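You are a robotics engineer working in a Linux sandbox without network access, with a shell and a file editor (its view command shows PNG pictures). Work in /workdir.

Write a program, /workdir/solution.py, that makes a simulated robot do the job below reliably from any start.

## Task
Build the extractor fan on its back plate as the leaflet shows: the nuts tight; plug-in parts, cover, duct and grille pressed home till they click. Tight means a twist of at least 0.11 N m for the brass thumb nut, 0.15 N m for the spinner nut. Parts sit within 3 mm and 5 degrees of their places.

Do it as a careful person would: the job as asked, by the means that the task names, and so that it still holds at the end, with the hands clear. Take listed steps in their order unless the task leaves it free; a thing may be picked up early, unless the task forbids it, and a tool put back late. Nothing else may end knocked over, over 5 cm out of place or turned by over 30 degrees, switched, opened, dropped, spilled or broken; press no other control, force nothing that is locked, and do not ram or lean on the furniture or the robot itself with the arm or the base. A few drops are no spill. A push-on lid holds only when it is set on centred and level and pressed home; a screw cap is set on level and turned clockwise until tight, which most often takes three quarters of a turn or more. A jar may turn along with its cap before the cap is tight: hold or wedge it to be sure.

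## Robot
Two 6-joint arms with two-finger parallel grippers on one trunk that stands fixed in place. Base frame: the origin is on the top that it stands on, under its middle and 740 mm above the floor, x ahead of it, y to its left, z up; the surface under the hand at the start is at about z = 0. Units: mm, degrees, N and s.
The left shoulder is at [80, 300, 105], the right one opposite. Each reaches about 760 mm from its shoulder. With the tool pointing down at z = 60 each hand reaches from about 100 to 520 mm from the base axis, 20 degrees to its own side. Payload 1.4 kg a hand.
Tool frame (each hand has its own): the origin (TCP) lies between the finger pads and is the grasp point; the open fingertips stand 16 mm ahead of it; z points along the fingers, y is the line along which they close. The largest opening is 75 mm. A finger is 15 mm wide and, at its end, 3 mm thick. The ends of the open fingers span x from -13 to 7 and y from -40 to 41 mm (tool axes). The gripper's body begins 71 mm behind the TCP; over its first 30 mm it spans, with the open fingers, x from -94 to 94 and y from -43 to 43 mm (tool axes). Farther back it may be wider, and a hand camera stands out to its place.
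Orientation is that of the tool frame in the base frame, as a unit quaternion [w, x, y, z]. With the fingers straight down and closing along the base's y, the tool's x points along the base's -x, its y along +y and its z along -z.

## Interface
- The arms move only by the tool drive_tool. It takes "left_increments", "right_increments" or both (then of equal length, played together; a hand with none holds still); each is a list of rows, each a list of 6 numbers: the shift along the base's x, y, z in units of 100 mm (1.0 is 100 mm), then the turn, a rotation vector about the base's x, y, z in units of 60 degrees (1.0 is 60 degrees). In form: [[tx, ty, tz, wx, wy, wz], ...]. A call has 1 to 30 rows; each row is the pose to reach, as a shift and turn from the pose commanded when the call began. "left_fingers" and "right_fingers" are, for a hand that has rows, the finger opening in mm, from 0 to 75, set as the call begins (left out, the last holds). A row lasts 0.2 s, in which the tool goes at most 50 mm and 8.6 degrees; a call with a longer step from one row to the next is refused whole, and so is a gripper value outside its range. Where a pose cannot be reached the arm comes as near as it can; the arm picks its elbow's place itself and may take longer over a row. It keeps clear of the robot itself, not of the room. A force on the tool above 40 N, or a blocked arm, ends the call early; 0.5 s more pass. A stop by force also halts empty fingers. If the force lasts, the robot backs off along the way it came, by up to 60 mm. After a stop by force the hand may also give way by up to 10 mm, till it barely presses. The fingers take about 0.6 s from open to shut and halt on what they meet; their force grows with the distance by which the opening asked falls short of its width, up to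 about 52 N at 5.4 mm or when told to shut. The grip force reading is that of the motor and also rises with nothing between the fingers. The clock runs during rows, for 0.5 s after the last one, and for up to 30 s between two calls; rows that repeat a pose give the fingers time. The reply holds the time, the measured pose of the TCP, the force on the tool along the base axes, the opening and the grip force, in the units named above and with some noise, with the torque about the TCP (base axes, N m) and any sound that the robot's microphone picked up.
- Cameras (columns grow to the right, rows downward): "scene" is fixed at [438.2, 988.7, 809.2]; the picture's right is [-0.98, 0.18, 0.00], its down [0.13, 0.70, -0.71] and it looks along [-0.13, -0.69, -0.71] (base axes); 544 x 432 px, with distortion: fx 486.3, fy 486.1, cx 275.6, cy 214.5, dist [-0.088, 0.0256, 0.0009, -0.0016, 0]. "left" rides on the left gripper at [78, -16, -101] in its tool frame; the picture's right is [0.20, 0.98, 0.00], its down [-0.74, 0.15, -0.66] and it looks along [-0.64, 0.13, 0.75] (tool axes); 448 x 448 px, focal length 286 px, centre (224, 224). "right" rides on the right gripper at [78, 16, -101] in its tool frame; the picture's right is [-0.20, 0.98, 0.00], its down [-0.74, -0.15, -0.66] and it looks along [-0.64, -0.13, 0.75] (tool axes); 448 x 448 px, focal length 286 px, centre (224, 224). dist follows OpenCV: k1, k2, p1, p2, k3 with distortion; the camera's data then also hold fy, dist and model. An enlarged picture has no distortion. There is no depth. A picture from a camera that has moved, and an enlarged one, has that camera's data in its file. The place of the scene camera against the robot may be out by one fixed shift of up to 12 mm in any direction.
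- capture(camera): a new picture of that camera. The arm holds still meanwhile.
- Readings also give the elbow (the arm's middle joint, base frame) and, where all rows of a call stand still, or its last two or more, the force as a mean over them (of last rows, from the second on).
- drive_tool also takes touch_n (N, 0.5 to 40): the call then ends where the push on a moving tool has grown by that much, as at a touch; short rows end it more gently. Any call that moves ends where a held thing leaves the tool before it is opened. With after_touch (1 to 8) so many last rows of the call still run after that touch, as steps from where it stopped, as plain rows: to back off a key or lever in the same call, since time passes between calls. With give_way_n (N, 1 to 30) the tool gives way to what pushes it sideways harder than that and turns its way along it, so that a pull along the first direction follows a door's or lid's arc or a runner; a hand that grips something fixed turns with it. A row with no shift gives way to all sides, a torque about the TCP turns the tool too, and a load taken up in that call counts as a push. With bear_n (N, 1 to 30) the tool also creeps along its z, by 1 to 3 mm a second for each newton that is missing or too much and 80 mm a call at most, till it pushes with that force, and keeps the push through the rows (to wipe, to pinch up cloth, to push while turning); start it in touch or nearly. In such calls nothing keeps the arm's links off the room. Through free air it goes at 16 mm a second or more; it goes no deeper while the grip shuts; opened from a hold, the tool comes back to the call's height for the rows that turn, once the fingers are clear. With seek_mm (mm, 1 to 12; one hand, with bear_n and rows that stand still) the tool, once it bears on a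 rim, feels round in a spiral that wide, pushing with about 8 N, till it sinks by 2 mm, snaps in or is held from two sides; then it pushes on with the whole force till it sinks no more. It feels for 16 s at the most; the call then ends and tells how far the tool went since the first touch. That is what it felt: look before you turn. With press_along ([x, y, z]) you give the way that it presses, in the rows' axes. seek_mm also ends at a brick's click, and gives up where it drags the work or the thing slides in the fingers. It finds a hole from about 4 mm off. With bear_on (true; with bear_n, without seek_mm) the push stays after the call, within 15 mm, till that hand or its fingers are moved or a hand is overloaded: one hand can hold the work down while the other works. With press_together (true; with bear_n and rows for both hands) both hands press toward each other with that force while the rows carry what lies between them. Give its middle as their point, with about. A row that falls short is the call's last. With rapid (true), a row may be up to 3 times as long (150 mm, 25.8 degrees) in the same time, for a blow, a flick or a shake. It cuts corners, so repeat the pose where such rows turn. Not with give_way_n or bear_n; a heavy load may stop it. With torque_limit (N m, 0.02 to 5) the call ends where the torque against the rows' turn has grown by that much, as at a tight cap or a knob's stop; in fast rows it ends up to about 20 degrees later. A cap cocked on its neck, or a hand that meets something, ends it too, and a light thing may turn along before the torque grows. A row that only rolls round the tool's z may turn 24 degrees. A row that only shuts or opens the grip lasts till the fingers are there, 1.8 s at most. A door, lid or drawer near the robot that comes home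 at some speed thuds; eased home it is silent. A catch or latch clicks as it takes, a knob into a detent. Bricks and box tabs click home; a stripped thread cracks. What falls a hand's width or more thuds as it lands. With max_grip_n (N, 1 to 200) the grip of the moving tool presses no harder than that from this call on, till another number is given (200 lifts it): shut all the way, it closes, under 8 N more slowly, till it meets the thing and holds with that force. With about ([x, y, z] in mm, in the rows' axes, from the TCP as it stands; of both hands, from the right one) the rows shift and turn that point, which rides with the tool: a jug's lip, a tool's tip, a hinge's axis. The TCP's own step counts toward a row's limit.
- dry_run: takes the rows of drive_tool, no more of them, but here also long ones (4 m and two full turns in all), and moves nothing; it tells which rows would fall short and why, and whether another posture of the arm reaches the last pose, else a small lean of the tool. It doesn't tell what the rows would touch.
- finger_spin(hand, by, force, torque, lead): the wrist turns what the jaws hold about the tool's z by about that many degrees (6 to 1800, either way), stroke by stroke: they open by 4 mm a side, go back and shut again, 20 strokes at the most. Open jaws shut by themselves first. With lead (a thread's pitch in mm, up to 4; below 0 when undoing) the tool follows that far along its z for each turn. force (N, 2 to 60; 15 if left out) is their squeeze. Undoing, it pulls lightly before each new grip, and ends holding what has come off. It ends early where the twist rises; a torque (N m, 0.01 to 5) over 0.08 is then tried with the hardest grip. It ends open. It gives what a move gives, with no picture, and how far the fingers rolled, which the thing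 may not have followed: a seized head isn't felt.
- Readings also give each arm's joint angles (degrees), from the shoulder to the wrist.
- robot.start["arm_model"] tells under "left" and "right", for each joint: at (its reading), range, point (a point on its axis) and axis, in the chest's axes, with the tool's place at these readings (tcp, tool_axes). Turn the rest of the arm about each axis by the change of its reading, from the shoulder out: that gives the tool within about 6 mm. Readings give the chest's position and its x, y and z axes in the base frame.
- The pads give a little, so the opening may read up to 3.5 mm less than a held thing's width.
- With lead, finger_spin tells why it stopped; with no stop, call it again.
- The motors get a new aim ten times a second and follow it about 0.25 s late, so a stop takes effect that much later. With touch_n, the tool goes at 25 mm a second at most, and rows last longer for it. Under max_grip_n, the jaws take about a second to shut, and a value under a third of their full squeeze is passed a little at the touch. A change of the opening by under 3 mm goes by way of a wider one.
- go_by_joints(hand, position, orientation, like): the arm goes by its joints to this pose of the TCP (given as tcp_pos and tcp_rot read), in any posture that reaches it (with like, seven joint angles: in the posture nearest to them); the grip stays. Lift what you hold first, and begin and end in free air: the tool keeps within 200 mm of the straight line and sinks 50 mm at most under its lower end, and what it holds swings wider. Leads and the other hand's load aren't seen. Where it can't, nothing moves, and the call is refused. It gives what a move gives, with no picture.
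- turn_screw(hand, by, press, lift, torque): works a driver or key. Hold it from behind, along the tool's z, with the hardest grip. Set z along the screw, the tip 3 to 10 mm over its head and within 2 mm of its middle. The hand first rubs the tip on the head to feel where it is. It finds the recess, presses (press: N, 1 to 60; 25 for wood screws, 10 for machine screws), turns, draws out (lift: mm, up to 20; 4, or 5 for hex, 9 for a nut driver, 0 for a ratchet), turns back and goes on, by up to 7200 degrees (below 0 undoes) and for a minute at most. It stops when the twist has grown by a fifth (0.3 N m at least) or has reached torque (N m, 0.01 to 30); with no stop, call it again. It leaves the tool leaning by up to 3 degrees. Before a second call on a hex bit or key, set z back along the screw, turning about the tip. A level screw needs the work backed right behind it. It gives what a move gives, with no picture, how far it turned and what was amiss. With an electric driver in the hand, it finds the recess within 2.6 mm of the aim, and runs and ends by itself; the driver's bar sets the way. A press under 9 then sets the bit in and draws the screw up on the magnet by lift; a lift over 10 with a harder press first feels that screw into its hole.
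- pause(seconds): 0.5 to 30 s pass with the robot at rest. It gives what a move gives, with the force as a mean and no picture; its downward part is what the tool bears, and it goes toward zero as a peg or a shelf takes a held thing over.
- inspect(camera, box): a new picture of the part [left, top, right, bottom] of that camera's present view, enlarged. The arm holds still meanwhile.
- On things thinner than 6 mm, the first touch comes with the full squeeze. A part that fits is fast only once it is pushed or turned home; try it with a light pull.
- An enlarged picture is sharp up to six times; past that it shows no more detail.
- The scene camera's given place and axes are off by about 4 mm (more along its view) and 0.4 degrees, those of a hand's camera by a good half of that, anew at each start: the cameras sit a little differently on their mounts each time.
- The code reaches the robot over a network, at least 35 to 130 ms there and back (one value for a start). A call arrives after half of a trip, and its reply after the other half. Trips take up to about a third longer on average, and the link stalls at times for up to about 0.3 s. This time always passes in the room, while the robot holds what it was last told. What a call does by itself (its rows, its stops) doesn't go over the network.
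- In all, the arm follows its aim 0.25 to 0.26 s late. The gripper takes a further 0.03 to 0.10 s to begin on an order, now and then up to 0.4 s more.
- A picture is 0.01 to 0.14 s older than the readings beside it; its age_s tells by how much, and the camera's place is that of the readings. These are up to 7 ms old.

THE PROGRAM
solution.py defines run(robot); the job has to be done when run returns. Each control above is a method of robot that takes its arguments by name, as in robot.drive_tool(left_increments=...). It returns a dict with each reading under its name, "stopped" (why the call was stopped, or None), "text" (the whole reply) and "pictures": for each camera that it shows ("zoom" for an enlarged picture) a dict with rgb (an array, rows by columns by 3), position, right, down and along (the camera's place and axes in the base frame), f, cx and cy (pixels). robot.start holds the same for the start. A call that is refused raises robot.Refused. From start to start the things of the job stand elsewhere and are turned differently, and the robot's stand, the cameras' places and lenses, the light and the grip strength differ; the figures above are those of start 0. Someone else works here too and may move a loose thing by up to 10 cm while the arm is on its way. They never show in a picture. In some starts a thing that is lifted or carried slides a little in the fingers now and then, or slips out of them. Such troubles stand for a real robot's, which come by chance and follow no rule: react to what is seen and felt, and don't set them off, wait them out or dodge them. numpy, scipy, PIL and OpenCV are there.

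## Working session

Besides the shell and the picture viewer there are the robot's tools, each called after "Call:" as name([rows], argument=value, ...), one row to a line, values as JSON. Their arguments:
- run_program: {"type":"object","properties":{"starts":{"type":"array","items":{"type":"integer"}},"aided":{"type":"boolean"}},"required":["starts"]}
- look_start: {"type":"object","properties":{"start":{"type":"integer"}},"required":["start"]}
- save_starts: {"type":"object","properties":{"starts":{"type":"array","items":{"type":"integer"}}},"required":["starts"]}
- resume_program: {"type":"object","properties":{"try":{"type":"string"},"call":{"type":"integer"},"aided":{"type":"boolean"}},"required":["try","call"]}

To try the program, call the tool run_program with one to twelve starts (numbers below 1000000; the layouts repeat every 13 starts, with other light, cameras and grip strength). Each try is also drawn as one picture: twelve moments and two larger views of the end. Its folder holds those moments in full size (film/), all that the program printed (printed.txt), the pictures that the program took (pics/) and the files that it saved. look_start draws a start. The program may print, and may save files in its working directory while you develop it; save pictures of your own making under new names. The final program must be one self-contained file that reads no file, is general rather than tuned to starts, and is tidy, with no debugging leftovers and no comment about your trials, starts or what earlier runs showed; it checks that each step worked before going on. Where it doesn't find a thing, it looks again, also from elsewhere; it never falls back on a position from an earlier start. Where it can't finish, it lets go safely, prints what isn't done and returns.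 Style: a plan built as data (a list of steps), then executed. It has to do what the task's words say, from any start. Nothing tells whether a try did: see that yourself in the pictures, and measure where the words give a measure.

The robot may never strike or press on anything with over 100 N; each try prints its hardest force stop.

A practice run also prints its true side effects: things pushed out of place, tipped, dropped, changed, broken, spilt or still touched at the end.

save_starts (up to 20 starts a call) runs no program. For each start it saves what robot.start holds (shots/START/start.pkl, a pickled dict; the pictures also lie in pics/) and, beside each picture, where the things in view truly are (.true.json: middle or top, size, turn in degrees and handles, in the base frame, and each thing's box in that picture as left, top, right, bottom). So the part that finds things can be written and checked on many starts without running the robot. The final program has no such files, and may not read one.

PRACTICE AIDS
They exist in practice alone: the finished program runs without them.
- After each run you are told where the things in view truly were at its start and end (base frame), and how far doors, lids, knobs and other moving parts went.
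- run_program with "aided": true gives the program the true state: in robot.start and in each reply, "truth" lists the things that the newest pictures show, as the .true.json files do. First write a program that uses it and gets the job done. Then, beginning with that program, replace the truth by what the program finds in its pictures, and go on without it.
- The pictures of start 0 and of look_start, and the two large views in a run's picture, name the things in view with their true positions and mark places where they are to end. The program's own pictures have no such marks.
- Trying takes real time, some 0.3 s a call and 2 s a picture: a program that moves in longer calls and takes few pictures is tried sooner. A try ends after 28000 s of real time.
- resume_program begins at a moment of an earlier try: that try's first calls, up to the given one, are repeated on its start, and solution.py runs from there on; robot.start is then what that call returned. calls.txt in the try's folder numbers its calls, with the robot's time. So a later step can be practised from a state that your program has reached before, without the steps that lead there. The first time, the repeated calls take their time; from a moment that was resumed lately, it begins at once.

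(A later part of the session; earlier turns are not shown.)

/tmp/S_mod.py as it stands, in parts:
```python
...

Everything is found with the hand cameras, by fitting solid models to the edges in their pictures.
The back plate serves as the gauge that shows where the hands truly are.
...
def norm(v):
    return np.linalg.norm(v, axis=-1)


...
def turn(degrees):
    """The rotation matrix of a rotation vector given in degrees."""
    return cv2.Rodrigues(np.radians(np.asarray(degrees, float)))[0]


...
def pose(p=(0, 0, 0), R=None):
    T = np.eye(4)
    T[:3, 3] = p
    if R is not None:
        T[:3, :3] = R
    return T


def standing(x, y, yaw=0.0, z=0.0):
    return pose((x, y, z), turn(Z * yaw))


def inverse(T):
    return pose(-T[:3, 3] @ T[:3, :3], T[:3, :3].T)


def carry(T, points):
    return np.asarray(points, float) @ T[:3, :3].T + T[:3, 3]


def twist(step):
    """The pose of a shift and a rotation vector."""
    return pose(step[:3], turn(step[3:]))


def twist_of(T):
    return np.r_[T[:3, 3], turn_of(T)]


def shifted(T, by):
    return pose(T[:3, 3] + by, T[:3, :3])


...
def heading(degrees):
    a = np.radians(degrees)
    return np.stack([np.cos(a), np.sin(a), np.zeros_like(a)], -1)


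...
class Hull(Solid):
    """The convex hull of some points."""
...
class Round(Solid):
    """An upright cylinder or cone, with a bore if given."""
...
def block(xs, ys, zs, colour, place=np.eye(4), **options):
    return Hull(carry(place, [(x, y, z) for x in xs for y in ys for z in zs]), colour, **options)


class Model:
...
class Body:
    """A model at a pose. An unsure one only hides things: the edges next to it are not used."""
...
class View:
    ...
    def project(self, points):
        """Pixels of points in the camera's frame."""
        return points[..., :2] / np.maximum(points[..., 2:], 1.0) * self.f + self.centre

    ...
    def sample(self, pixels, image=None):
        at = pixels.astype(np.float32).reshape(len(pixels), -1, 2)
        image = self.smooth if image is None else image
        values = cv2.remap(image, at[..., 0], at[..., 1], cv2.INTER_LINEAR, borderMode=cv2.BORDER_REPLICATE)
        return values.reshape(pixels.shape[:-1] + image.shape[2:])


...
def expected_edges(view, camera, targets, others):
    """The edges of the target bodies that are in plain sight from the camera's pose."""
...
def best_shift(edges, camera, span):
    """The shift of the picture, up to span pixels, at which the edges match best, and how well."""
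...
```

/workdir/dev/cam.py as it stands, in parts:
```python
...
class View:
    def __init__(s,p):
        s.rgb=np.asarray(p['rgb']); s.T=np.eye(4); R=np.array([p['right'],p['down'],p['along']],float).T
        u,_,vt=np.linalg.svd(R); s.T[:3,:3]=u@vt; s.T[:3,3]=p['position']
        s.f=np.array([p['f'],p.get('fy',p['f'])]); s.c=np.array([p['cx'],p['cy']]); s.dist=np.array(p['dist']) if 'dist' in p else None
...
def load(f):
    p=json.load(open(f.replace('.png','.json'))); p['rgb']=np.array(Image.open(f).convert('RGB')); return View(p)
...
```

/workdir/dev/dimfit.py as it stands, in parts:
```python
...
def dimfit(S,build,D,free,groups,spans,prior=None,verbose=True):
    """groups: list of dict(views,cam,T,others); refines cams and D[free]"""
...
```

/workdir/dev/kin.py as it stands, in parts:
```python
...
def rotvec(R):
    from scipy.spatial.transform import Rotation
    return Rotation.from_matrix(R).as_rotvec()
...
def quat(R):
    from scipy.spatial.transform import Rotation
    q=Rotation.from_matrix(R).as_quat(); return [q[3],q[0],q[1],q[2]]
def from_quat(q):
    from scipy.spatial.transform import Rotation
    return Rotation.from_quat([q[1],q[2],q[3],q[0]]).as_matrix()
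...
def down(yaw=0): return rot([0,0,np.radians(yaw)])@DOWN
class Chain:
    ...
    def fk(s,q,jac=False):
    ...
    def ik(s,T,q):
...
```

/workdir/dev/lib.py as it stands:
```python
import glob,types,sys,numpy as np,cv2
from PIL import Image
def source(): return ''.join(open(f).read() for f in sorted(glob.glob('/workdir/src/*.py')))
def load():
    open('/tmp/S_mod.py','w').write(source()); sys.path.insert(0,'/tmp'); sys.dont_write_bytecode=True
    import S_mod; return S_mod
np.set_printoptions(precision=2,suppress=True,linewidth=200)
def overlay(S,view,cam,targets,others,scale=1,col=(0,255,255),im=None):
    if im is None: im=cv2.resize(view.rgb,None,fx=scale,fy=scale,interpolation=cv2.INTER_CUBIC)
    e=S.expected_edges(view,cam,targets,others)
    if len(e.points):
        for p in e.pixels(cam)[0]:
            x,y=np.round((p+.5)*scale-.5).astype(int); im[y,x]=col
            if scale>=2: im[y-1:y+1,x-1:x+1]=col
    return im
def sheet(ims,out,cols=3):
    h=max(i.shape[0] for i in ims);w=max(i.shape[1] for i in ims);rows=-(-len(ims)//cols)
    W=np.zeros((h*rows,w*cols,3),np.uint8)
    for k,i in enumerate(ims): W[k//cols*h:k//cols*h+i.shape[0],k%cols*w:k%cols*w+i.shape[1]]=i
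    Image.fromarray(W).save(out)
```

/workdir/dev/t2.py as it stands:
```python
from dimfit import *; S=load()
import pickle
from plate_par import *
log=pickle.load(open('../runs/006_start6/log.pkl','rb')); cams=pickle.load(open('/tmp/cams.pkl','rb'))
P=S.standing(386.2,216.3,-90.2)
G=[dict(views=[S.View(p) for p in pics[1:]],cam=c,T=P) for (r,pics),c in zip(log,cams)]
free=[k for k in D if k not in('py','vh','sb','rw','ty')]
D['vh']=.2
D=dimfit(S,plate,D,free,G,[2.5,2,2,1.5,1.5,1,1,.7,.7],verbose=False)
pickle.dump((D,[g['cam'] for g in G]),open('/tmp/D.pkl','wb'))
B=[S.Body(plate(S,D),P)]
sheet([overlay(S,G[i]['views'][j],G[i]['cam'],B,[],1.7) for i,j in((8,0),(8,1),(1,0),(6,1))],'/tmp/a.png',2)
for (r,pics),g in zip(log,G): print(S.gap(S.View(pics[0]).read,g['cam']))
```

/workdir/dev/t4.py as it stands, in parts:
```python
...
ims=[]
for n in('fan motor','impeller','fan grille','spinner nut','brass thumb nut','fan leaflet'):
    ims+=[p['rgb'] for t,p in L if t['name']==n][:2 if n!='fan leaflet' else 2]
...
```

View /tmp/a.png

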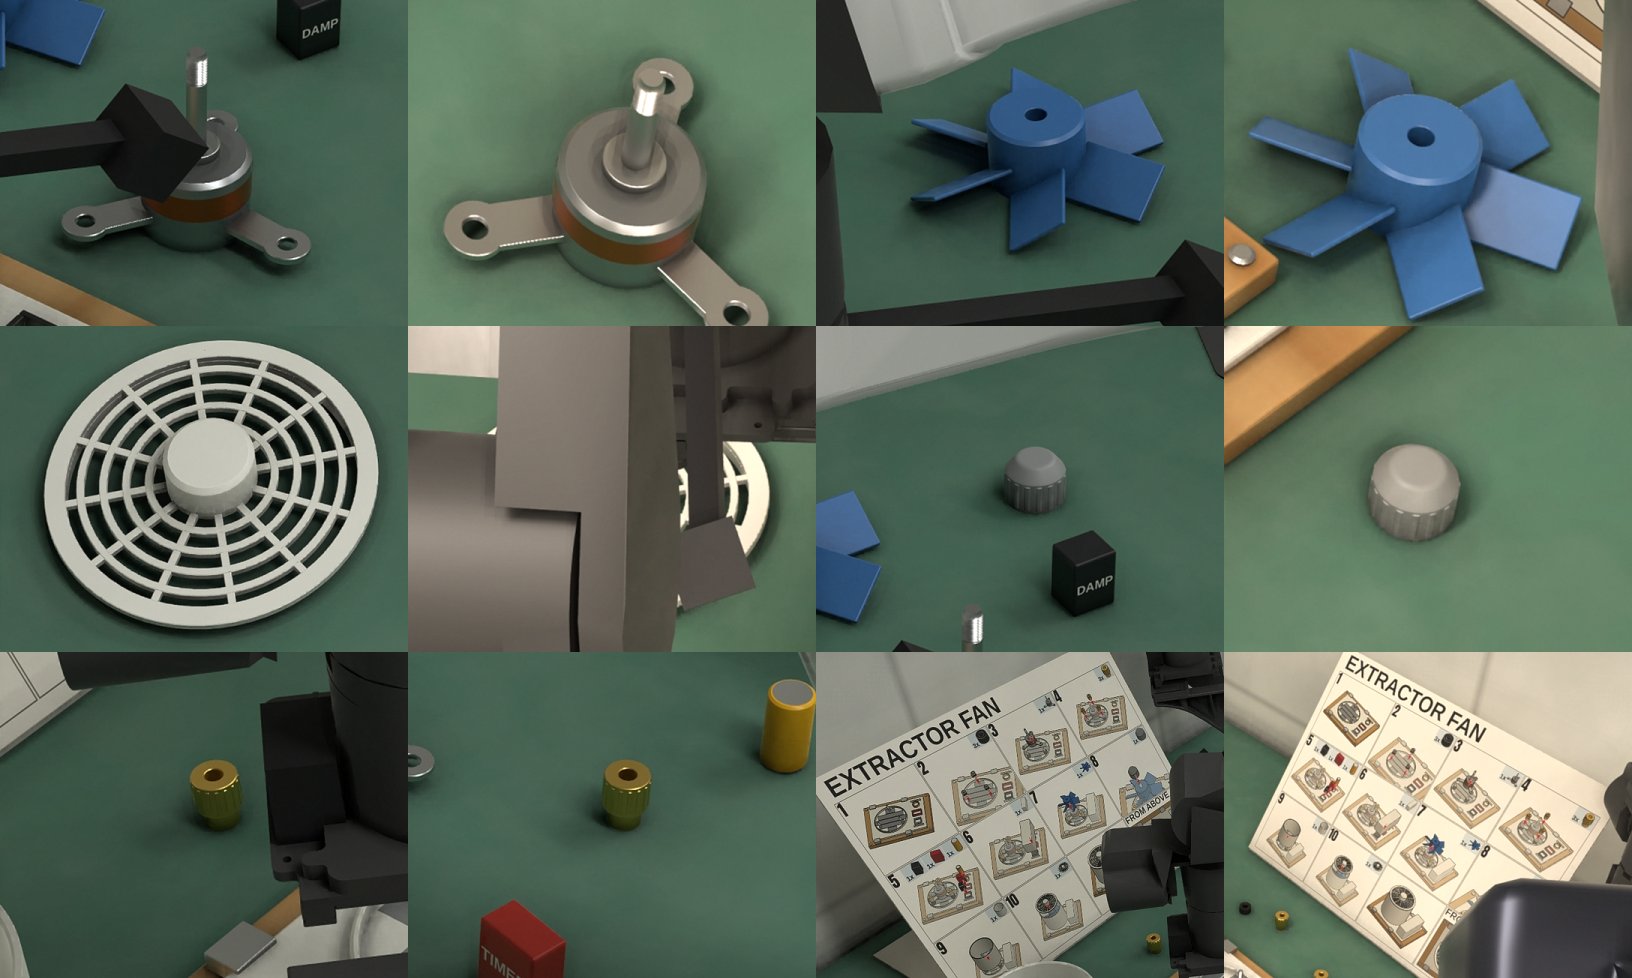

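```bash
cd /workdir/dev; cat > parts_par.py <<'E'
import numpy as np
from types import SimpleNamespace as N
def grommet(S,d): d=N(**d); return S.Model([S.Round(d.r,0,d.h,S.BLACK,side=(20,20,20),bore=d.b,bevel=d.v,step=1)])
def nut(S,d): d=N(**d); return S.Model([S.Round(d.r0,0,d.z,S.BRASS,S.OLIVE,bevel=.4,step=1),S.Round(d.r,d.z,d.h,S.BRASS,S.OLIVE,bore=d.b,bevel=d.v,step=1)])
def spinner(S,d): d=N(**d); return S.Model([S.Round(d.r,0,d.z,S.GREY,(70,72,70),bevel=.5,step=1),S.Round(d.r1,d.z,d.h,S.GREY,S.GREY,top_radius=d.r2,bevel=.5,step=1)])
def cap(S,d): d=N(**d); return S.Model([S.Round(d.r,0,d.h,S.YELLOW,bevel=d.v,step=1),S.Round(d.r1,d.h-1,d.h+.1,(80,80,80),(80,80,80),step=1)])
def timer(S,d): d=N(**d); return S.Model([S.block((-d.x,d.x),(-d.y,d.y),(0,d.h),S.RED,bevel=d.v,step=1.3)])
def sensor(S,d): d=N(**d); return S.Model([S.block((-d.x,d.x),(-d.y,d.y),(0,d.h),S.BLACK,bevel=d.v,step=1.3)])
def cover(S,d): d=N(**d); return S.Model([S.block((-d.x,d.x),(-d.y,d.y),(0,d.h),S.WHITE,bevel=d.v)])
def duct(S,d): d=N(**d); return S.Model([S.Round(d.r,0,d.h,S.WHITE,bore=d.b,bevel=.5)])
def grille(S,d):
    d=N(**d); return S.Model([S.Round(d.rl,0,d.z0,S.WHITE,bore=d.b,bevel=.3),S.Round(d.r,d.z0,d.z1,S.WHITE,bore=d.b,bevel=.3),S.Round(d.k,d.z0,d.h,S.WHITE,bevel=1.)]+
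        [S.Round(d.r0+k*d.rs+d.rw,d.z0,d.z2,S.WHITE,bore=d.r0+k*d.rs-d.rw,step=4) for k in range(4)])
def motor(S,d):
    d=N(**d); s=[S.Round(d.r,0,d.c0,S.STEEL,(50,62,55),bevel=.5),S.Round(d.rc,d.c0,d.c1,S.COPPER,S.COPPER),S.Round(d.r,d.c1,d.hb,S.STEEL,(70,75,70),bevel=1.5),
       S.Round(d.rb,d.hb,d.hs,S.STEEL,bevel=.5),S.Round(d.rs,d.hs,d.h,S.STEEL,(80,88,80),bevel=.8)]
    for a in(90,210,330):
        s+=[S.Round(d.re,d.l0,d.l1,S.STEEL,at=d.lr*S.heading(a)[:2],bore=d.b,bevel=.3),S.block((15,d.lr-5),(-d.w,d.w),(d.l0,d.l1),S.STEEL,S.standing(0,0,a),bevel=.5)]
    return S.Model(s)
def impeller(S,d):
    d=N(**d); s=[S.Round(d.r,0,d.h,S.BLUE,bore=d.b,bevel=1.)]
    for a in range(0,360,60):
        s.append(S.block((15,d.R),(-d.w,d.w),(-d.t,d.t),S.BLUE,S.standing(0,0,a+d.a0,d.z)@S.pose(R=S.turn(S.X*d.p)),side=S.BLUE,bevel=.5))
    return S.Model(s)
PAR={'motor grommet':(grommet,dict(r=8,h=10,b=3.4,v=.6),'b v h'),'brass thumb nut':(nut,dict(r0=6,z=7,r=8.3,h=22,b=3.2,v=.5),'r0 z r b'),
'spinner nut':(spinner,dict(r=13,z=13,r1=12.5,r2=7.5,h=20),'z r1 r2 h'),'motor capacitor':(cap,dict(r=9,h=32,v=1.5,r1=7.5),'h v r1'),
'timer module':(timer,dict(x=14,y=8,h=30,v=.8),'y h v'),'damp sensor':(sensor,dict(x=10,y=9,h=26,v=.8),'y h v'),'wiring cover':(cover,dict(x=22,y=63,h=42,v=2),'x h v'),
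'fan duct':(duct,dict(r=62.5,h=92,b=59.5),'h b'),'fan grille':(grille,dict(rl=58.5,z0=5,z1=8,z2=8,r=62.5,b=54.5,k=15,h=24,r0=23,rs=8,rw=1.2),'z0 z1 z2 b k r0 rs rw'),
'fan motor':(motor,dict(r=21,rc=21.2,c0=15,c1=28,hb=35,rb=8.5,hs=39,rs=4,h=78,re=9,l0=9,l1=12,lr=44,b=3.6,w=7),'r rc c0 c1 hb rb hs rs h re l0 l1 b w'),
'impeller':(impeller,dict(r=19,h=30,b=4.3,R=53,w=12.5,t=1,z=10,p=30,a0=0),'r b R w t z p')}
E
cat > t5.py <<'E'
from dimfit import *; S=load()
import pickle,glob,json,sys
from parts_par import *
from cam import load as ld
T6={t['name']+str(t['centre'][0]):t for t in json.load(open('../shots/6/pics/000_scene.true.json'))['things']}
obs=[]
for f in sorted(glob.glob('../runs/009*/log.pkl')):
    obs+=[(t,p,'s') for t,p in pickle.load(open(f,'rb'))]
key={'grommet':'motor grommet278.0','nut':'brass thumb nut244.0','spinner':'spinner nut229.0','sensor':'damp sensor233.0','timer':'timer module504.0','grille':'fan grille303.0','duct':'fan duct501.0','cap':'motor capacitor267.0','motor':'fan motor374.0','impeller':'impeller510.0','cover':'wiring cover534.0'}
for n,h,r,p in pickle.load(open('../runs/007_start6/log.pkl','rb')):
    if n in key: obs.append((T6[key[n]],p[1],'h'))
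for n,i in(('motor',17),('impeller',18),('nut',19),('spinner',19),('duct',20),('cover',21)):
    f=f'../runs/002_start6/pics/0{i}_zoom.png'; p=json.load(open(f.replace('png','json'))); p['rgb']=np.array(Image.open(f).convert('RGB')); obs.append((T6[key[n]],p,'s'))
ims=[]
for name in PAR:
    if len(sys.argv)>1 and not any(a in name for a in sys.argv[1:]): continue
    build,D,free=PAR[name]; M=build(S,D); G=[]
    for t,p,kind in obs:
        if t['name']!=name: continue
        v=S.View(p); best=None
        for off in([0,0],[0,-11])[:2 if 'fan motor' in name else 1]:
          for dy in(0,30)[:2 if name=='impeller' else 1]:
            T=S.standing(*t['centre'][:2],t['yaw']+dy)@S.pose([*off,0]); B=[S.Body(M,T)]; c=v.read
            if kind=='h' and p['position'][1]>100: c=S.pose(c[:3,3]+[-6,6,0],S.turn([0,4,-1.3])@c[:3,:3])
            e=S.expected_edges(v,c,B,[])
            if len(e.points)<20: continue
            sc=v.f/S.norm(c[:3,3]-T[:3,3])
            for span in(28*sc,4*sc):
                sh,m=S.best_shift(S.expected_edges(v,c,B,[]),c,span); c=c@S.pose([*(-sh/sc),0])
            fr=S.pose(B[0].middle,c[:3,:3])
            f=S.fit([v],c,B,[],fr,[5,5,10,2,2,2] if kind=='h' else [5,5,5,.3,.3,.5],[3,2,1.5,1])
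            if best is None or f.match>best[0]: best=(f.match,S.inverse(f.move)@c,T,off,dy)
        if best and best[0]>.4: G.append(dict(views=[v],cam=best[1],T=best[2],prior=[2,2,2,.6,.6,.6] if kind=='h' else [3,3,1,.1,.1,.1]))
        print('   ',name,kind,best and ('%.2f'%best[0],best[3:]),end=';')
    print(); D=dimfit(S,build,D,free.split(),G,[2.5,2,1.5,1.5,1,1,.7,.7],verbose=False)
    for g in G[:1]+G[-2:]:
        im=overlay(S,g['views'][0],g['cam'],[S.Body(build(S,D),g['T'])],[],2); ims.append(cv2.resize(im,None,fx=.37,fy=.37,interpolation=cv2.INTER_AREA))
sheet(ims,'/tmp/a.png',3 if len(ims)<13 else 6)
E
python3 t5.py | sed 's/   [a-z ]* \([sh]\) /\1/g'
```

```text
s('0.81', ([0, 0], 0));s('0.81', ([0, 0], 0));s('0.80', ([0, 0], 0));s('0.72', ([0, 0], 0));s('0.88', ([0, 0], 0));s('0.83', ([0, 0], 0));h('0.85', ([0, 0], 0));h('0.41', ([0, 0], 0));h('0.98', ([0, 0], 0));
match 0.88 b=3.42(0.04) v=-0.16(0.10) h=9.04(0.13)
s('0.86', ([0, 0], 0));s('0.92', ([0, 0], 0));s('0.90', ([0, 0], 0));s('0.89', ([0, 0], 0));s('0.83', ([0, 0], 0));s('0.64', ([0, 0], 0));h('0.68', ([0, 0], 0));h('0.57', ([0, 0], 0));s('0.94', ([0, 0], 0));
match 0.93 r0=6.24(0.04) z=7.00(2.00) r=8.47(0.02) b=3.21(0.03)
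s('0.78', ([0, 0], 0));s('0.91', ([0, 0], 0));h('0.61', ([0, 0], 0));h('0.20', ([0, 0], 0));sNone;
match 0.93 z=12.98(0.19) r1=13.25(0.10) r2=8.02(0.59) h=18.94(0.51)
s('0.89', ([0, 0], 0));s('0.88', ([0, 0], 0));h('0.97', ([0, 0], 0));h('0.97', ([0, 0], 0));
match 0.97 h=31.39(0.20) v=1.34(0.20) r1=7.44(0.04)
s('0.95', ([0, 0], 0));s('0.91', ([0, 0], 0));h('0.97', ([0, 0], 0));h('0.91', ([0, 0], 0));
match 0.99 y=7.91(0.06) h=30.12(0.09) v=0.99(0.14)
s('0.98', ([0, 0], 0));s('0.93', ([0, 0], 0));h('0.96', ([0, 0], 0));h('0.89', ([0, 0], 0));h('1.00', ([0, 0], 0));
match 0.96 y=9.12(0.06) h=26.21(0.15) v=1.48(0.15)
s('0.17', ([0, 0], 0));s('0.06', ([0, 0], 0));h('0.84', ([0, 0], 0));h('0.90', ([0, 0], 0));s('0.80', ([0, 0], 0));
match 0.98 x=21.93(0.08) h=44.12(0.20) v=3.19(0.31)
s('0.88', ([0, 0], 0));s('0.81', ([0, 0], 0));h('0.84', ([0, 0], 0));h('0.71', ([0, 0], 0));s('0.91', ([0, 0], 0));
match 0.95 h=92.02(0.14) b=59.35(0.07)
s('0.44', ([0, 0], 0));s('0.03', ([0, 0], 0));h('0.61', ([0, 0], 0));h('0.30', ([0, 0], 0));
match 0.92 z0=1.29(0.50) z1=3.85(0.49) z2=3.78(0.49) b=54.64(0.05) k=17.35(0.07) r0=23.54(0.03) rs=8.53(0.02) rw=1.45(0.02)
s('0.34', ([0, 0], 0));s('0.37', ([0, -11], 0));h('0.73', ([0, 0], 0));h('0.44', ([0, 0], 0));s('0.59', ([0, -11], 0));
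match 0.98 r=21.01(0.05) rc=21.03(0.09) c0=14.38(0.24) c1=24.40(0.21) hb=30.84(0.28) rb=8.66(0.12) hs=34.57(0.41) rs=3.98(0.23) h=73.75(0.51) re=8.91(0.05) l0=9.62(0.22) l1=10.45(0.22) b=3.70(0.04) w=7.06(0.06)
s('0.59', ([0, 0], 0));s('0.50', ([0, 0], 0));h('0.88', ([0, 0], 0));s('0.88', ([0, 0], 0));
match 0.96 r=19.34(0.08) b=4.06(0.05) R=52.96(0.05) w=12.80(0.03) t=0.90(0.05) z=9.42(0.07) p=31.85(0.20)
```

```bash
cd /workdir/dev; sed -i "s/'z0 z1 z2 b k r0 rs rw'/'z0 z1 z2 b k r0 rs rw rl'/; s/k=15,h=24,r0=23,rs=8,rw=1.2/k=17,h=24,r0=23.5,rs=8.5,rw=1.4/; s/rs h re l0/rs re l0/; s/c0=15,c1=28,hb=35,rb=8.5,hs=39/c0=16,c1=27,hb=34,rb=8.5,hs=38/; s/l0=9,l1=12/l0=10,l1=13/" parts_par.py; python3 t5.py 'fan motor' grille spinner | sed 's/   [a-z ]* \([sh]\) /\1/g'
```

```text
s('0.78', ([0, 0], 0));s('0.91', ([0, 0], 0));h('0.61', ([0, 0], 0));h('0.20', ([0, 0], 0));sNone;
match 0.93 z=12.98(0.19) r1=13.25(0.10) r2=8.02(0.59) h=18.94(0.51)
s('0.82', ([0, 0], 0));s('0.03', ([0, 0], 0));h('0.67', ([0, 0], 0));h('0.85', ([0, 0], 0));
match 0.95 z0=7.80(0.15) z1=10.34(0.15) z2=10.28(0.14) b=54.66(0.05) k=17.27(0.05) r0=23.55(0.03) rs=8.54(0.01) rw=1.44(0.02) rl=58.50(2.00)
s('0.46', ([0, 0], 0));s('0.59', ([0, -11], 0));h('0.83', ([0, -11], 0));h('0.60', ([0, 0], 0));s('0.73', ([0, -11], 0));
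match 0.96 r=21.08(0.04) rc=21.04(0.06) c0=15.13(0.16) c1=25.16(0.14) hb=31.15(0.19) rb=8.57(0.10) hs=35.18(0.29) rs=3.86(0.10) re=8.93(0.03) l0=10.53(0.14) l1=11.11(0.14) b=3.67(0.03) w=7.07(0.05)
```

View /tmp/a.png

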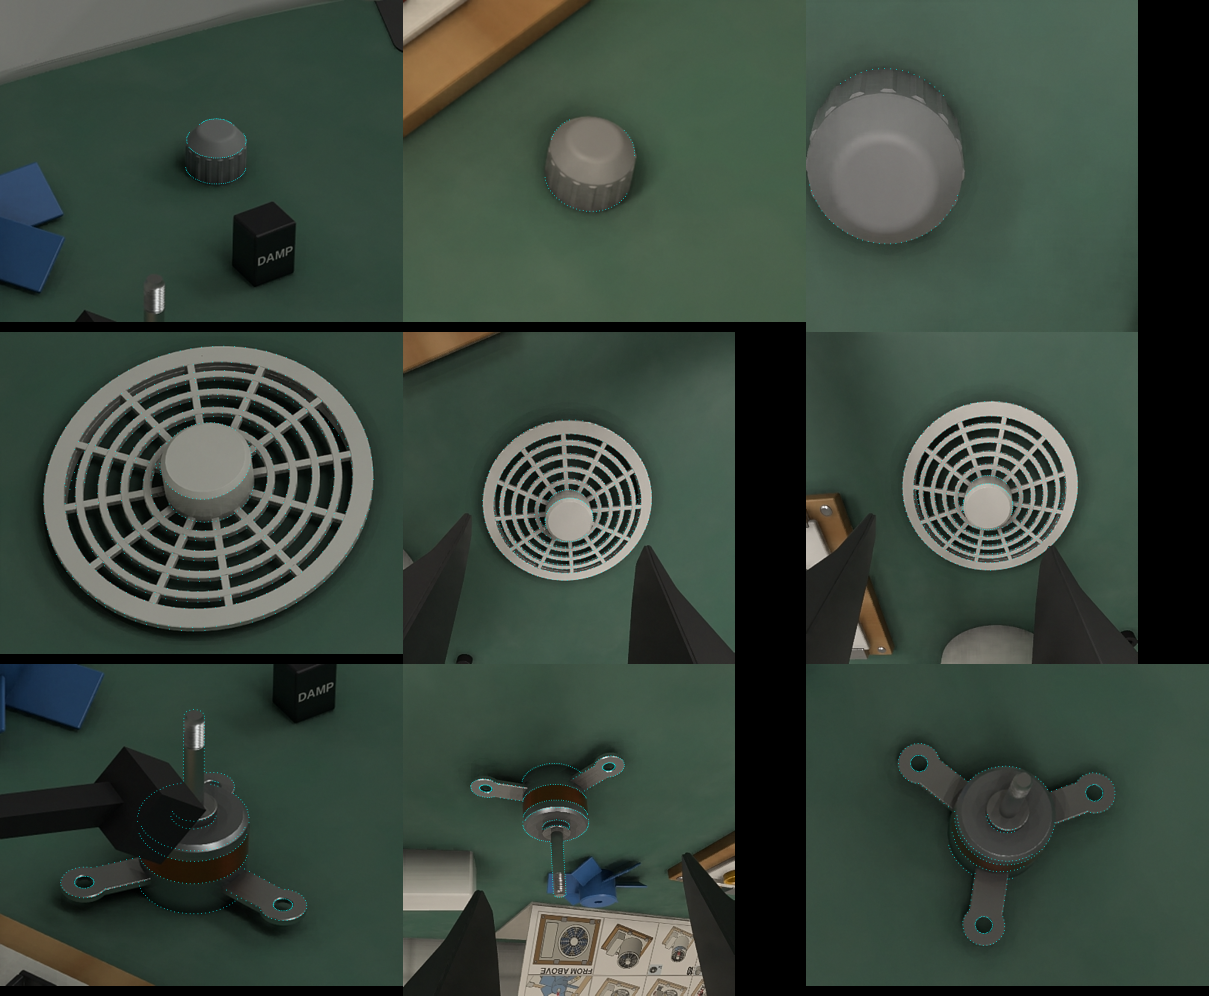

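```bash
cd /workdir/dev; cat > t6.py <<'E'
from lib import *; S=load()
import pickle
ims=[]
for h in('left','right'):
    acc=[];ms=[]
    for i in range(13):
        d=pickle.load(open(f'../shots/{i}/start.pkl','rb')); v=S.View(d['pictures'][h]); q=d[h+'_tcp_rot']
        T=S.pose(d[h+'_tcp_pos'],S.Rotation.from_quat([*q[1:],q[0]]).as_matrix()); ms.append(S.twist_of(S.inverse(T)@v.read)); acc.append(v.rgb)
    m=S.twist(np.mean(ms,0)); print(h,np.mean(ms,0).round(2),m.round(4))
    im=np.median(acc,0).astype(np.uint8); v.rgb=im; v.smooth=im.astype(np.float32)
    def rect(fn,a,b):
        A,B=np.meshgrid(np.arange(*a,.25)+.125,np.arange(*b,.25)+.125); P=fn(A,B)
        o=cv2.convertScaleAbs(v.sample(v.project(S.carry(S.inverse(m),P))),alpha=2.6)
        for x in range(a[0],a[1],10): o[::3,(x-a[0])*4]=(0,255,255); cv2.putText(o,str(x),((x-a[0])*4,10),0,.35,(255,0,0))
        for x in range(b[0],b[1],10): o[(x-b[0])*4,::3]=(0,255,255); cv2.putText(o,str(x),(0,(x-b[0])*4),0,.35,(255,0,0))
        return o
    s=1 if h=='left' else -1
    ims+=[rect(lambda A,B:np.stack([0*A+7,A,B],-1),(-100,100),(-80,30)),rect(lambda A,B:np.stack([A,0*A+37.5*s,B],-1),(-110,30),(-80,30))]
sheet(ims,'/tmp/a.png',2)
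E
python3 t6.py
```

```text
left [ 78.18 -16.14 -99.42 -34.37 -27.98  74.69] [[  0.2   -0.74  -0.64  78.18]
 [  0.98   0.15   0.13 -16.14]
 [  0.    -0.66   0.75 -99.42]
 [  0.     0.     0.     1.  ]]
right [ 78.18  16.12 -99.92 -29.53 -36.18  96.82] [[ -0.2   -0.74  -0.64  78.18]
 [  0.98  -0.15  -0.13  16.12]
 [ -0.    -0.66   0.75 -99.92]
 [  0.     0.     0.     1.  ]]
```

View /tmp/a.png

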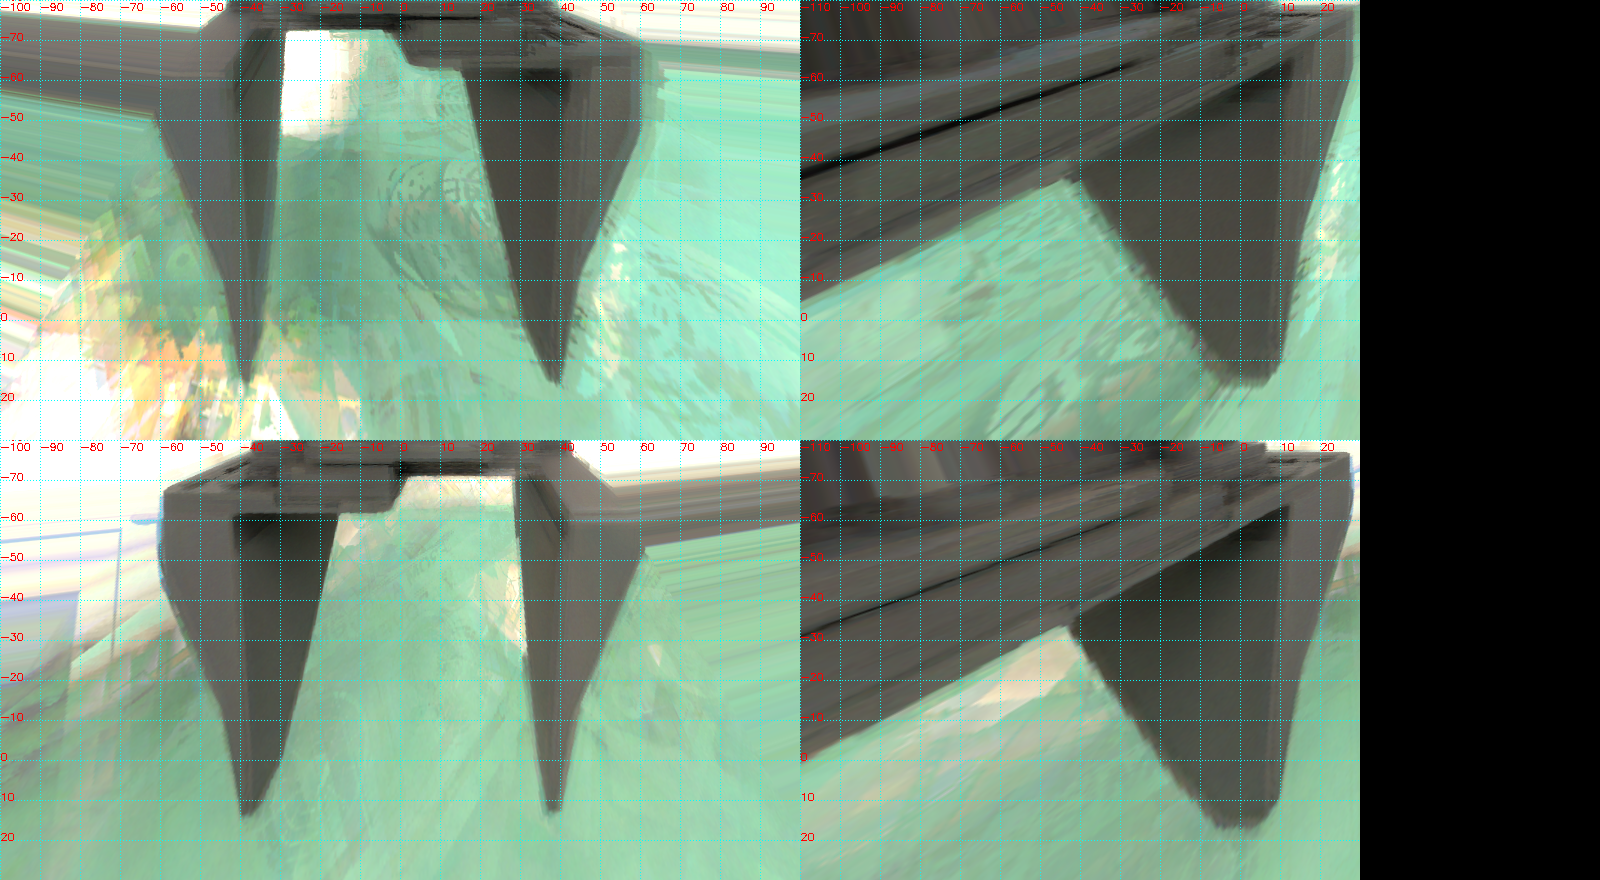

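```bash
cd /workdir/dev; cat > t7.py <<'E'
from dimfit import *; S=load()
import pickle,json,sys
from types import SimpleNamespace as N
def fingers(w):
  def build(S,d):
    d=N(**d); secs=[(d.z0,d.a0,d.b0,d.t0,0),(0,d.a1,7,d.t1,0),(-12,d.a2,7,d.t2,0),(-48,d.a3,7,d.t3,d.g3)]; s=[]
    for g in(-1,1):
        for A,B in zip(secs,secs[1:]):
            s.append(S.Hull([(x,g*(w/2+d.o+y),z) for z,a,b,t,gp in(A,B) for x,y in((a,gp),(b,gp),(b,t),(a,gp+d.e))],(35,35,35),(35,35,35),bevel=.5,step=1.5))
    return S.Model(s)
  return build
D=dict(z0=15.5,a0=-7,b0=7,t0=2.5,a1=-20,t1=4,a2=-30,t2=6.5,a3=-55,t3=22,g3=0,o=0,e=2)
G=[]
mount={'left':S.twist([78.18,-16.14,-99.42,-34.37,-27.98,74.69]),'right':S.twist([78.18,16.12,-99.92,-29.53,-36.18,96.82])}
up=S.pose((0,0,500),S.DOWN)
for h in('left','right'):
    G=[]
    for i in range(13):
        d=pickle.load(open(f'../shots/{i}/start.pkl','rb')); v=S.View(d['pictures'][h]); c=up@mount[h]; B=[S.Body(fingers(75)(S,D),up)]
        sh,m=S.best_shift(S.expected_edges(v,c,B,[]),c,10); c=c@S.pose([*(-sh*.4),0])
        f=S.fit([v],c,B,[],up@mount[h],[1.5,1.5,1.5,.15,.15,.15],[2.5,2,1.5,1])
        G.append(dict(views=[v],cam=S.inverse(f.move)@c,T=up,prior=[1,1,1,.03,.03,.03]))
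    for it in range(3):
        Dh=dimfit(S,fingers(75),D if it==0 else Dh,'z0 a0 t0 a1 t1 a2 t2 a3 t3'.split(),G,[1.5,1,1],verbose=False)
        off=np.array([S.carry(S.inverse(up),g['cam'][:3,3])-mount[h][:3,3] for g in G]); print(off.mean(0),off.std(0))
        for g in G: g['cam']=S.shifted(g['cam'],-up[:3,:3]@off.mean(0)*(it<2))
    print(off.T)
    if h=='left':
        ims=[]
        for n,w in(('009_left',16.7),('010_zoom',16.7),('012_left',0),('013_zoom',0)):
            f=f'../runs/003_start6/pics/{n}.png'; p=json.load(open(f.replace('png','json'))); p['rgb']=np.array(Image.open(f).convert('RGB')); v=S.View(p)
            B=[S.Body(fingers(w)(S,Dh),up)]; ims.append(overlay(S,v,G[6]['cam'],B,[],1))
            f=S.fit([v],G[6]['cam'],B,[],up@mount[h],[1.5,1.5,1.5,.15,.15,.15],[2,1.5,1]); print(S.gap(G[6]['cam'],S.inverse(f.move)@G[6]['cam']),f.match,f.spread)
    ims.append(overlay(S,G[6]['views'][0],G[6]['cam'],[S.Body(fingers(75)(S,Dh),up)],[],1))
sheet(ims,'/tmp/a.png',3)
E
python3 t7.py
```

```text
match 0.94 z0=16.28(0.16) a0=-5.45(0.33) t0=1.58(0.19) a1=-19.62(0.27) t1=4.75(0.15) a2=-27.97(0.25) t2=6.89(0.18) a3=-53.81(0.34) t3=22.04(0.18)
[-2.18  0.37  1.15] [1.31 1.66 1.55]
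match 0.95 z0=15.65(0.14) a0=-4.36(0.34) t0=3.04(0.14) a1=-18.15(0.26) t1=5.83(0.12) a2=-26.54(0.24) t2=8.14(0.13) a3=-52.40(0.31) t3=23.34(0.13)
[-0.61  0.01 -0.19] [1.35 1.7  1.63]
match 0.95 z0=15.63(0.14) a0=-4.34(0.34) t0=3.04(0.14) a1=-18.13(0.26) t1=5.83(0.12) a2=-26.52(0.24) t2=8.15(0.13) a3=-52.42(0.31) t3=23.35(0.13)
[-0.61  0.01 -0.19] [1.35 1.7  1.64]
[[-3.17  1.34  0.61 -2.22  0.11 -2.11  0.45 -0.46  1.49 -1.41 -1.16 -0.72 -0.67]
 [-0.41 -0.69 -0.33 -2.64  3.07 -1.56  2.44  0.81 -0.52  2.45  0.59 -1.71 -1.32]
 [-0.09  2.56 -1.64  2.15  0.05  0.1  -0.88  0.17 -3.13 -0.34  1.73 -2.75 -0.35]]
[-0.56 -0.11 -0.16  0.07 -0.02 -0.03] 0.3671356000867023 [0.28 0.27 0.36 0.13 0.13 0.11]
[-0.67 -0.02  0.53  0.   -0.03  0.  ] 0.7948774648830295 [0.31 0.4  0.9  0.14 0.14 0.14]
[-3.23 -0.6   1.06 -0.08  0.04 -0.  ] 0.39220573744353127 [0.27 0.29 0.58 0.14 0.14 0.13]
[-2.69 -0.43 -1.49 -0.    0.07  0.  ] 0.7311559453224524 [0.32 0.44 1.47 0.15 0.14 0.15]
match 0.93 z0=16.94(0.16) a0=-5.82(0.33) t0=1.14(0.17) a1=-20.71(0.27) t1=4.36(0.14) a2=-28.87(0.27) t2=6.63(0.17) a3=-55.07(0.33) t3=21.80(0.17)
[-0.58 -0.33  0.47] [1.21 1.07 1.93]
match 0.94 z0=16.64(0.15) a0=-5.79(0.33) t0=1.15(0.17) a1=-20.45(0.27) t1=4.35(0.14) a2=-28.68(0.27) t2=6.55(0.16) a3=-54.68(0.33) t3=21.68(0.16)
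[-0.54 -0.32  0.14] [1.24 1.08 2.03]
match 0.93 z0=16.59(0.15) a0=-5.72(0.33) t0=1.25(0.17) a1=-20.34(0.27) t1=4.42(0.14) a2=-28.58(0.27) t2=6.63(0.16) a3=-54.53(0.32) t3=21.76(0.16)
[-0.43 -0.29  0.02] [1.25 1.09 2.07]
[[ 0.89  0.88 -0.16 -2.02 -0.18 -3.05 -1.76 -0.56  0.96 -0.18  0.81  0.37 -1.59]
 [-0.85  0.94  0.81 -0.45  0.77 -1.69 -1.03 -0.53  1.51 -1.07 -2.32  0.52 -0.37]
 [-1.37 -3.37 -0.26  3.58 -0.98  0.61  3.19  2.73 -1.28  1.68 -1.01 -1.59 -1.63]]
```

View /tmp/a.png

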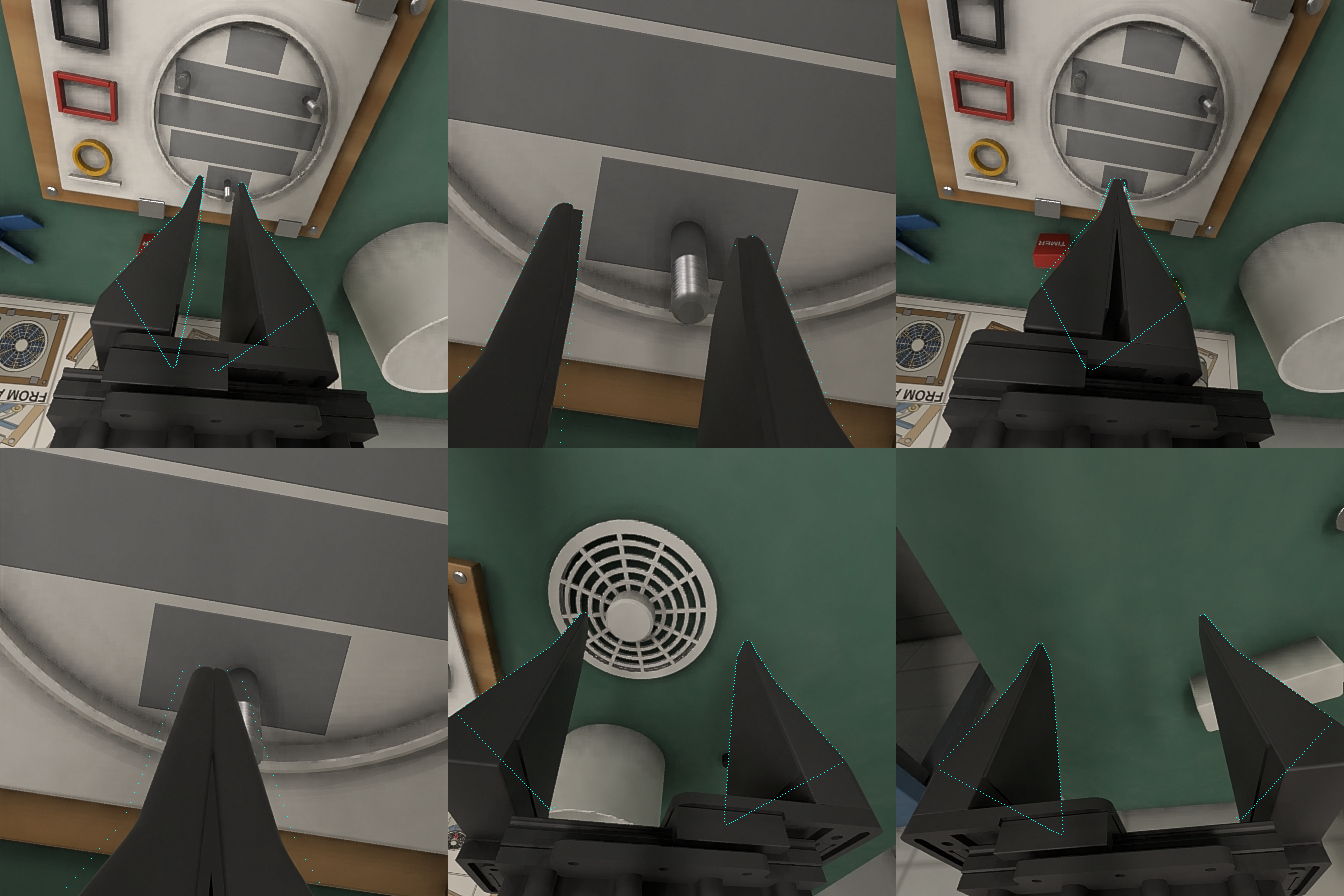

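```bash
cd /workdir
cat > /tmp/an2.py <<'E'
import sys; sys.path.insert(0,'/workdir/dev')
from kin import *
import pickle,glob
np.set_printoptions(precision=2,suppress=True,linewidth=200,floatmode='fixed')
ch=Chain(1)
q0,log=pickle.load(open('runs/005_start6/log.pkl','rb'))
E=[];Tq=[]
for tag,q,r in log:
    if tag not in('hold','ramp'): continue
    j=np.delete(r['left_joint angles'],2); T,J=ch.fk(j,True); J=J*180/np.pi; J[:3]/=1000
    Tq.append(J.T@np.r_[r.get('left_mean force',r['left_wrist_force']),r['left_moment']]); E.append(np.radians(j-q))
E=np.array(E);Tq=np.array(Tq)
for k in range(6):
    p=np.polyfit(E[:,k],Tq[:,k],1); print(k,p,np.std(Tq[:,k]-np.polyval(p,E[:,k])))
E
python3 /tmp/an2.py
cat > solution.py <<'E'
import sys; sys.path.insert(0,'/workdir/dev')
from kin import *
import pickle
def run(robot):
    ch=Chain(1); log=[]
    T=pose(down(0),[400,220,75])
    r=robot.go_by_joints(hand='left',position=list(T[:3,3]),orientation=quat(T[:3,:3]))
    q0=ch.ik(T,[0,20,80,80,90,0]); cmd=T
    def go(qs,tag,**k):
        nonlocal cmd
        rows=[]
        for q in qs:
            U=ch.fk(q); rows.append([*((U[:3,3]-cmd[:3,3])/100),*(rotvec(U[:3,:3]@cmd[:3,:3].T)/np.radians(60))])
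        r=robot.drive_tool(left_increments=rows,**k); cmd=U
        log.append((tag,qs,{k:v for k,v in r.items() if k not in('pictures','truth')}))
        return np.delete(r['left_joint angles'],2)
    q=go([q0]*3,'hold')
    for a in(.8,1.1,1.4,1.8,2.4):
        for s in(1,1,1,-1,-1,-1):
            d=s*a*np.array([.7,0,0,1,1,1]); q=go([q+d,q],'w %.1f'%(s*a))
    for a in(1.2,1.6,2.0,2.6):
        for s in(1,1,1,-1,-1,-1):
            d=s*a*np.array([0,1,1,0,0,0]); q=go([q+d,q],'s %.1f'%(s*a))
    pickle.dump((q0,log),open('log.pkl','wb'))
E
cat > /tmp/an.py <<'E'
import sys; sys.path.insert(0,'/workdir/dev')
from kin import *
import pickle,glob
np.set_printoptions(precision=2,suppress=True,linewidth=200,floatmode='fixed')
ch=Chain(1)
for f in sorted(glob.glob('runs/010*/log.pkl')):
  q0,log=pickle.load(open(f,'rb')); last=None; rows={}
  for tag,q,r in log:
    j=np.delete(r['left_joint angles'],2); T=pose(from_quat(r['left_tcp_rot']),r['left_tcp_pos'])
    C,J=ch.fk(j,True); A=np.vstack([np.eye(6)/.035,J[:3]/.1]); j=j+np.linalg.lstsq(A,np.r_[np.zeros(6),(T[:3,3]-C[:3,3])/.1],rcond=None)[0]
    if last is not None: rows.setdefault(tag,[]).append(j-last)
    last=j
  for t,v in rows.items(): print(t,*np.array(v).T)
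E
```

```text
0 [32.64 -0.01] 0.08863692206115624
1 [21.31  0.20] 0.4438657213784508
2 [51.33  0.17] 0.6145670738985906
3 [-8.30  0.17] 0.5799626523044031
4 [-5.47  0.01] 0.04456668626291643
5 [ 7.74 -0.01] 0.037112075067294935
```

Call:
run_program(starts=[4], aided=true)

```text
start 4: the program ran to its end; ended at 57 s after 56 calls; force stops 0; side effects: none; picture: runs/010_start4/film.png
truly, at the start (base frame, mm): motor grommet middle [271.0, 340.0, 5.0], turned 106.0 degrees; motor grommet middle [439.0, 341.0, 5.0], turned 10.0 degrees; motor grommet middle [379.0, 416.0, 5.0], turned 18.0 degrees; fan motor middle [120.0, -8.0, 39.0], turned 154.0 degrees; impeller middle [459.0, -1.0, 15.0], turned 180.0 degrees; brass thumb nut middle [278.0, -38.0, 11.0], turned 77.0 degrees; brass thumb nut middle [280.0, -176.0, 11.0], turned 101.0 degrees; brass thumb nut middle [101.0, 134.0, 11.0], turned -10.0 degrees; spinner nut middle [345.0, -160.0, 10.0], turned 105.0 degrees; motor capacitor middle [280.0, 68.0, 16.0], turned 81.0 degrees; timer module middle [517.0, 86.0, 15.0], turned -21.0 degrees; damp sensor middle [633.0, -142.0, 13.0], turned -95.0 degrees; wiring cover middle [452.0, -134.0, 21.0], turned -93.0 degrees; fan duct middle [488.0, 490.0, 46.0], turned -9.0 degrees; fan grille middle [219.0, 571.0, 12.0], turned 62.0 degrees; fan leaflet middle [711.0, 186.0, 133.0], turned -89.0 degrees
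truly, at the end (base frame, mm): motor grommet middle [271.0, 340.0, 5.0], turned 106.0 degrees; motor grommet middle [439.0, 341.0, 5.0], turned 10.0 degrees; motor grommet middle [379.0, 416.0, 5.0], turned 18.0 degrees; fan motor middle [120.0, -8.0, 39.0], turned 154.0 degrees; impeller middle [459.0, -1.0, 15.0], turned 180.0 degrees; brass thumb nut middle [278.0, -38.0, 11.0], turned 77.0 degrees; brass thumb nut middle [280.0, -176.0, 11.0], turned 101.0 degrees; brass thumb nut middle [101.0, 134.0, 11.0], turned -10.0 degrees; spinner nut middle [345.0, -160.0, 10.0], turned 105.0 degrees; motor capacitor middle [280.0, 68.0, 16.0], turned 81.0 degrees; timer module middle [517.0, 86.0, 15.0], turned -21.0 degrees; damp sensor middle [633.0, -142.0, 13.0], turned -95.0 degrees; wiring cover middle [452.0, -134.0, 21.0], turned -93.0 degrees; fan duct middle [488.0, 490.0, 46.0], turned -9.0 degrees; fan grille middle [219.0, 571.0, 12.0], turned 62.0 degrees; fan leaflet middle [711.0, 186.0, 133.0], turned -89.0 degrees
```

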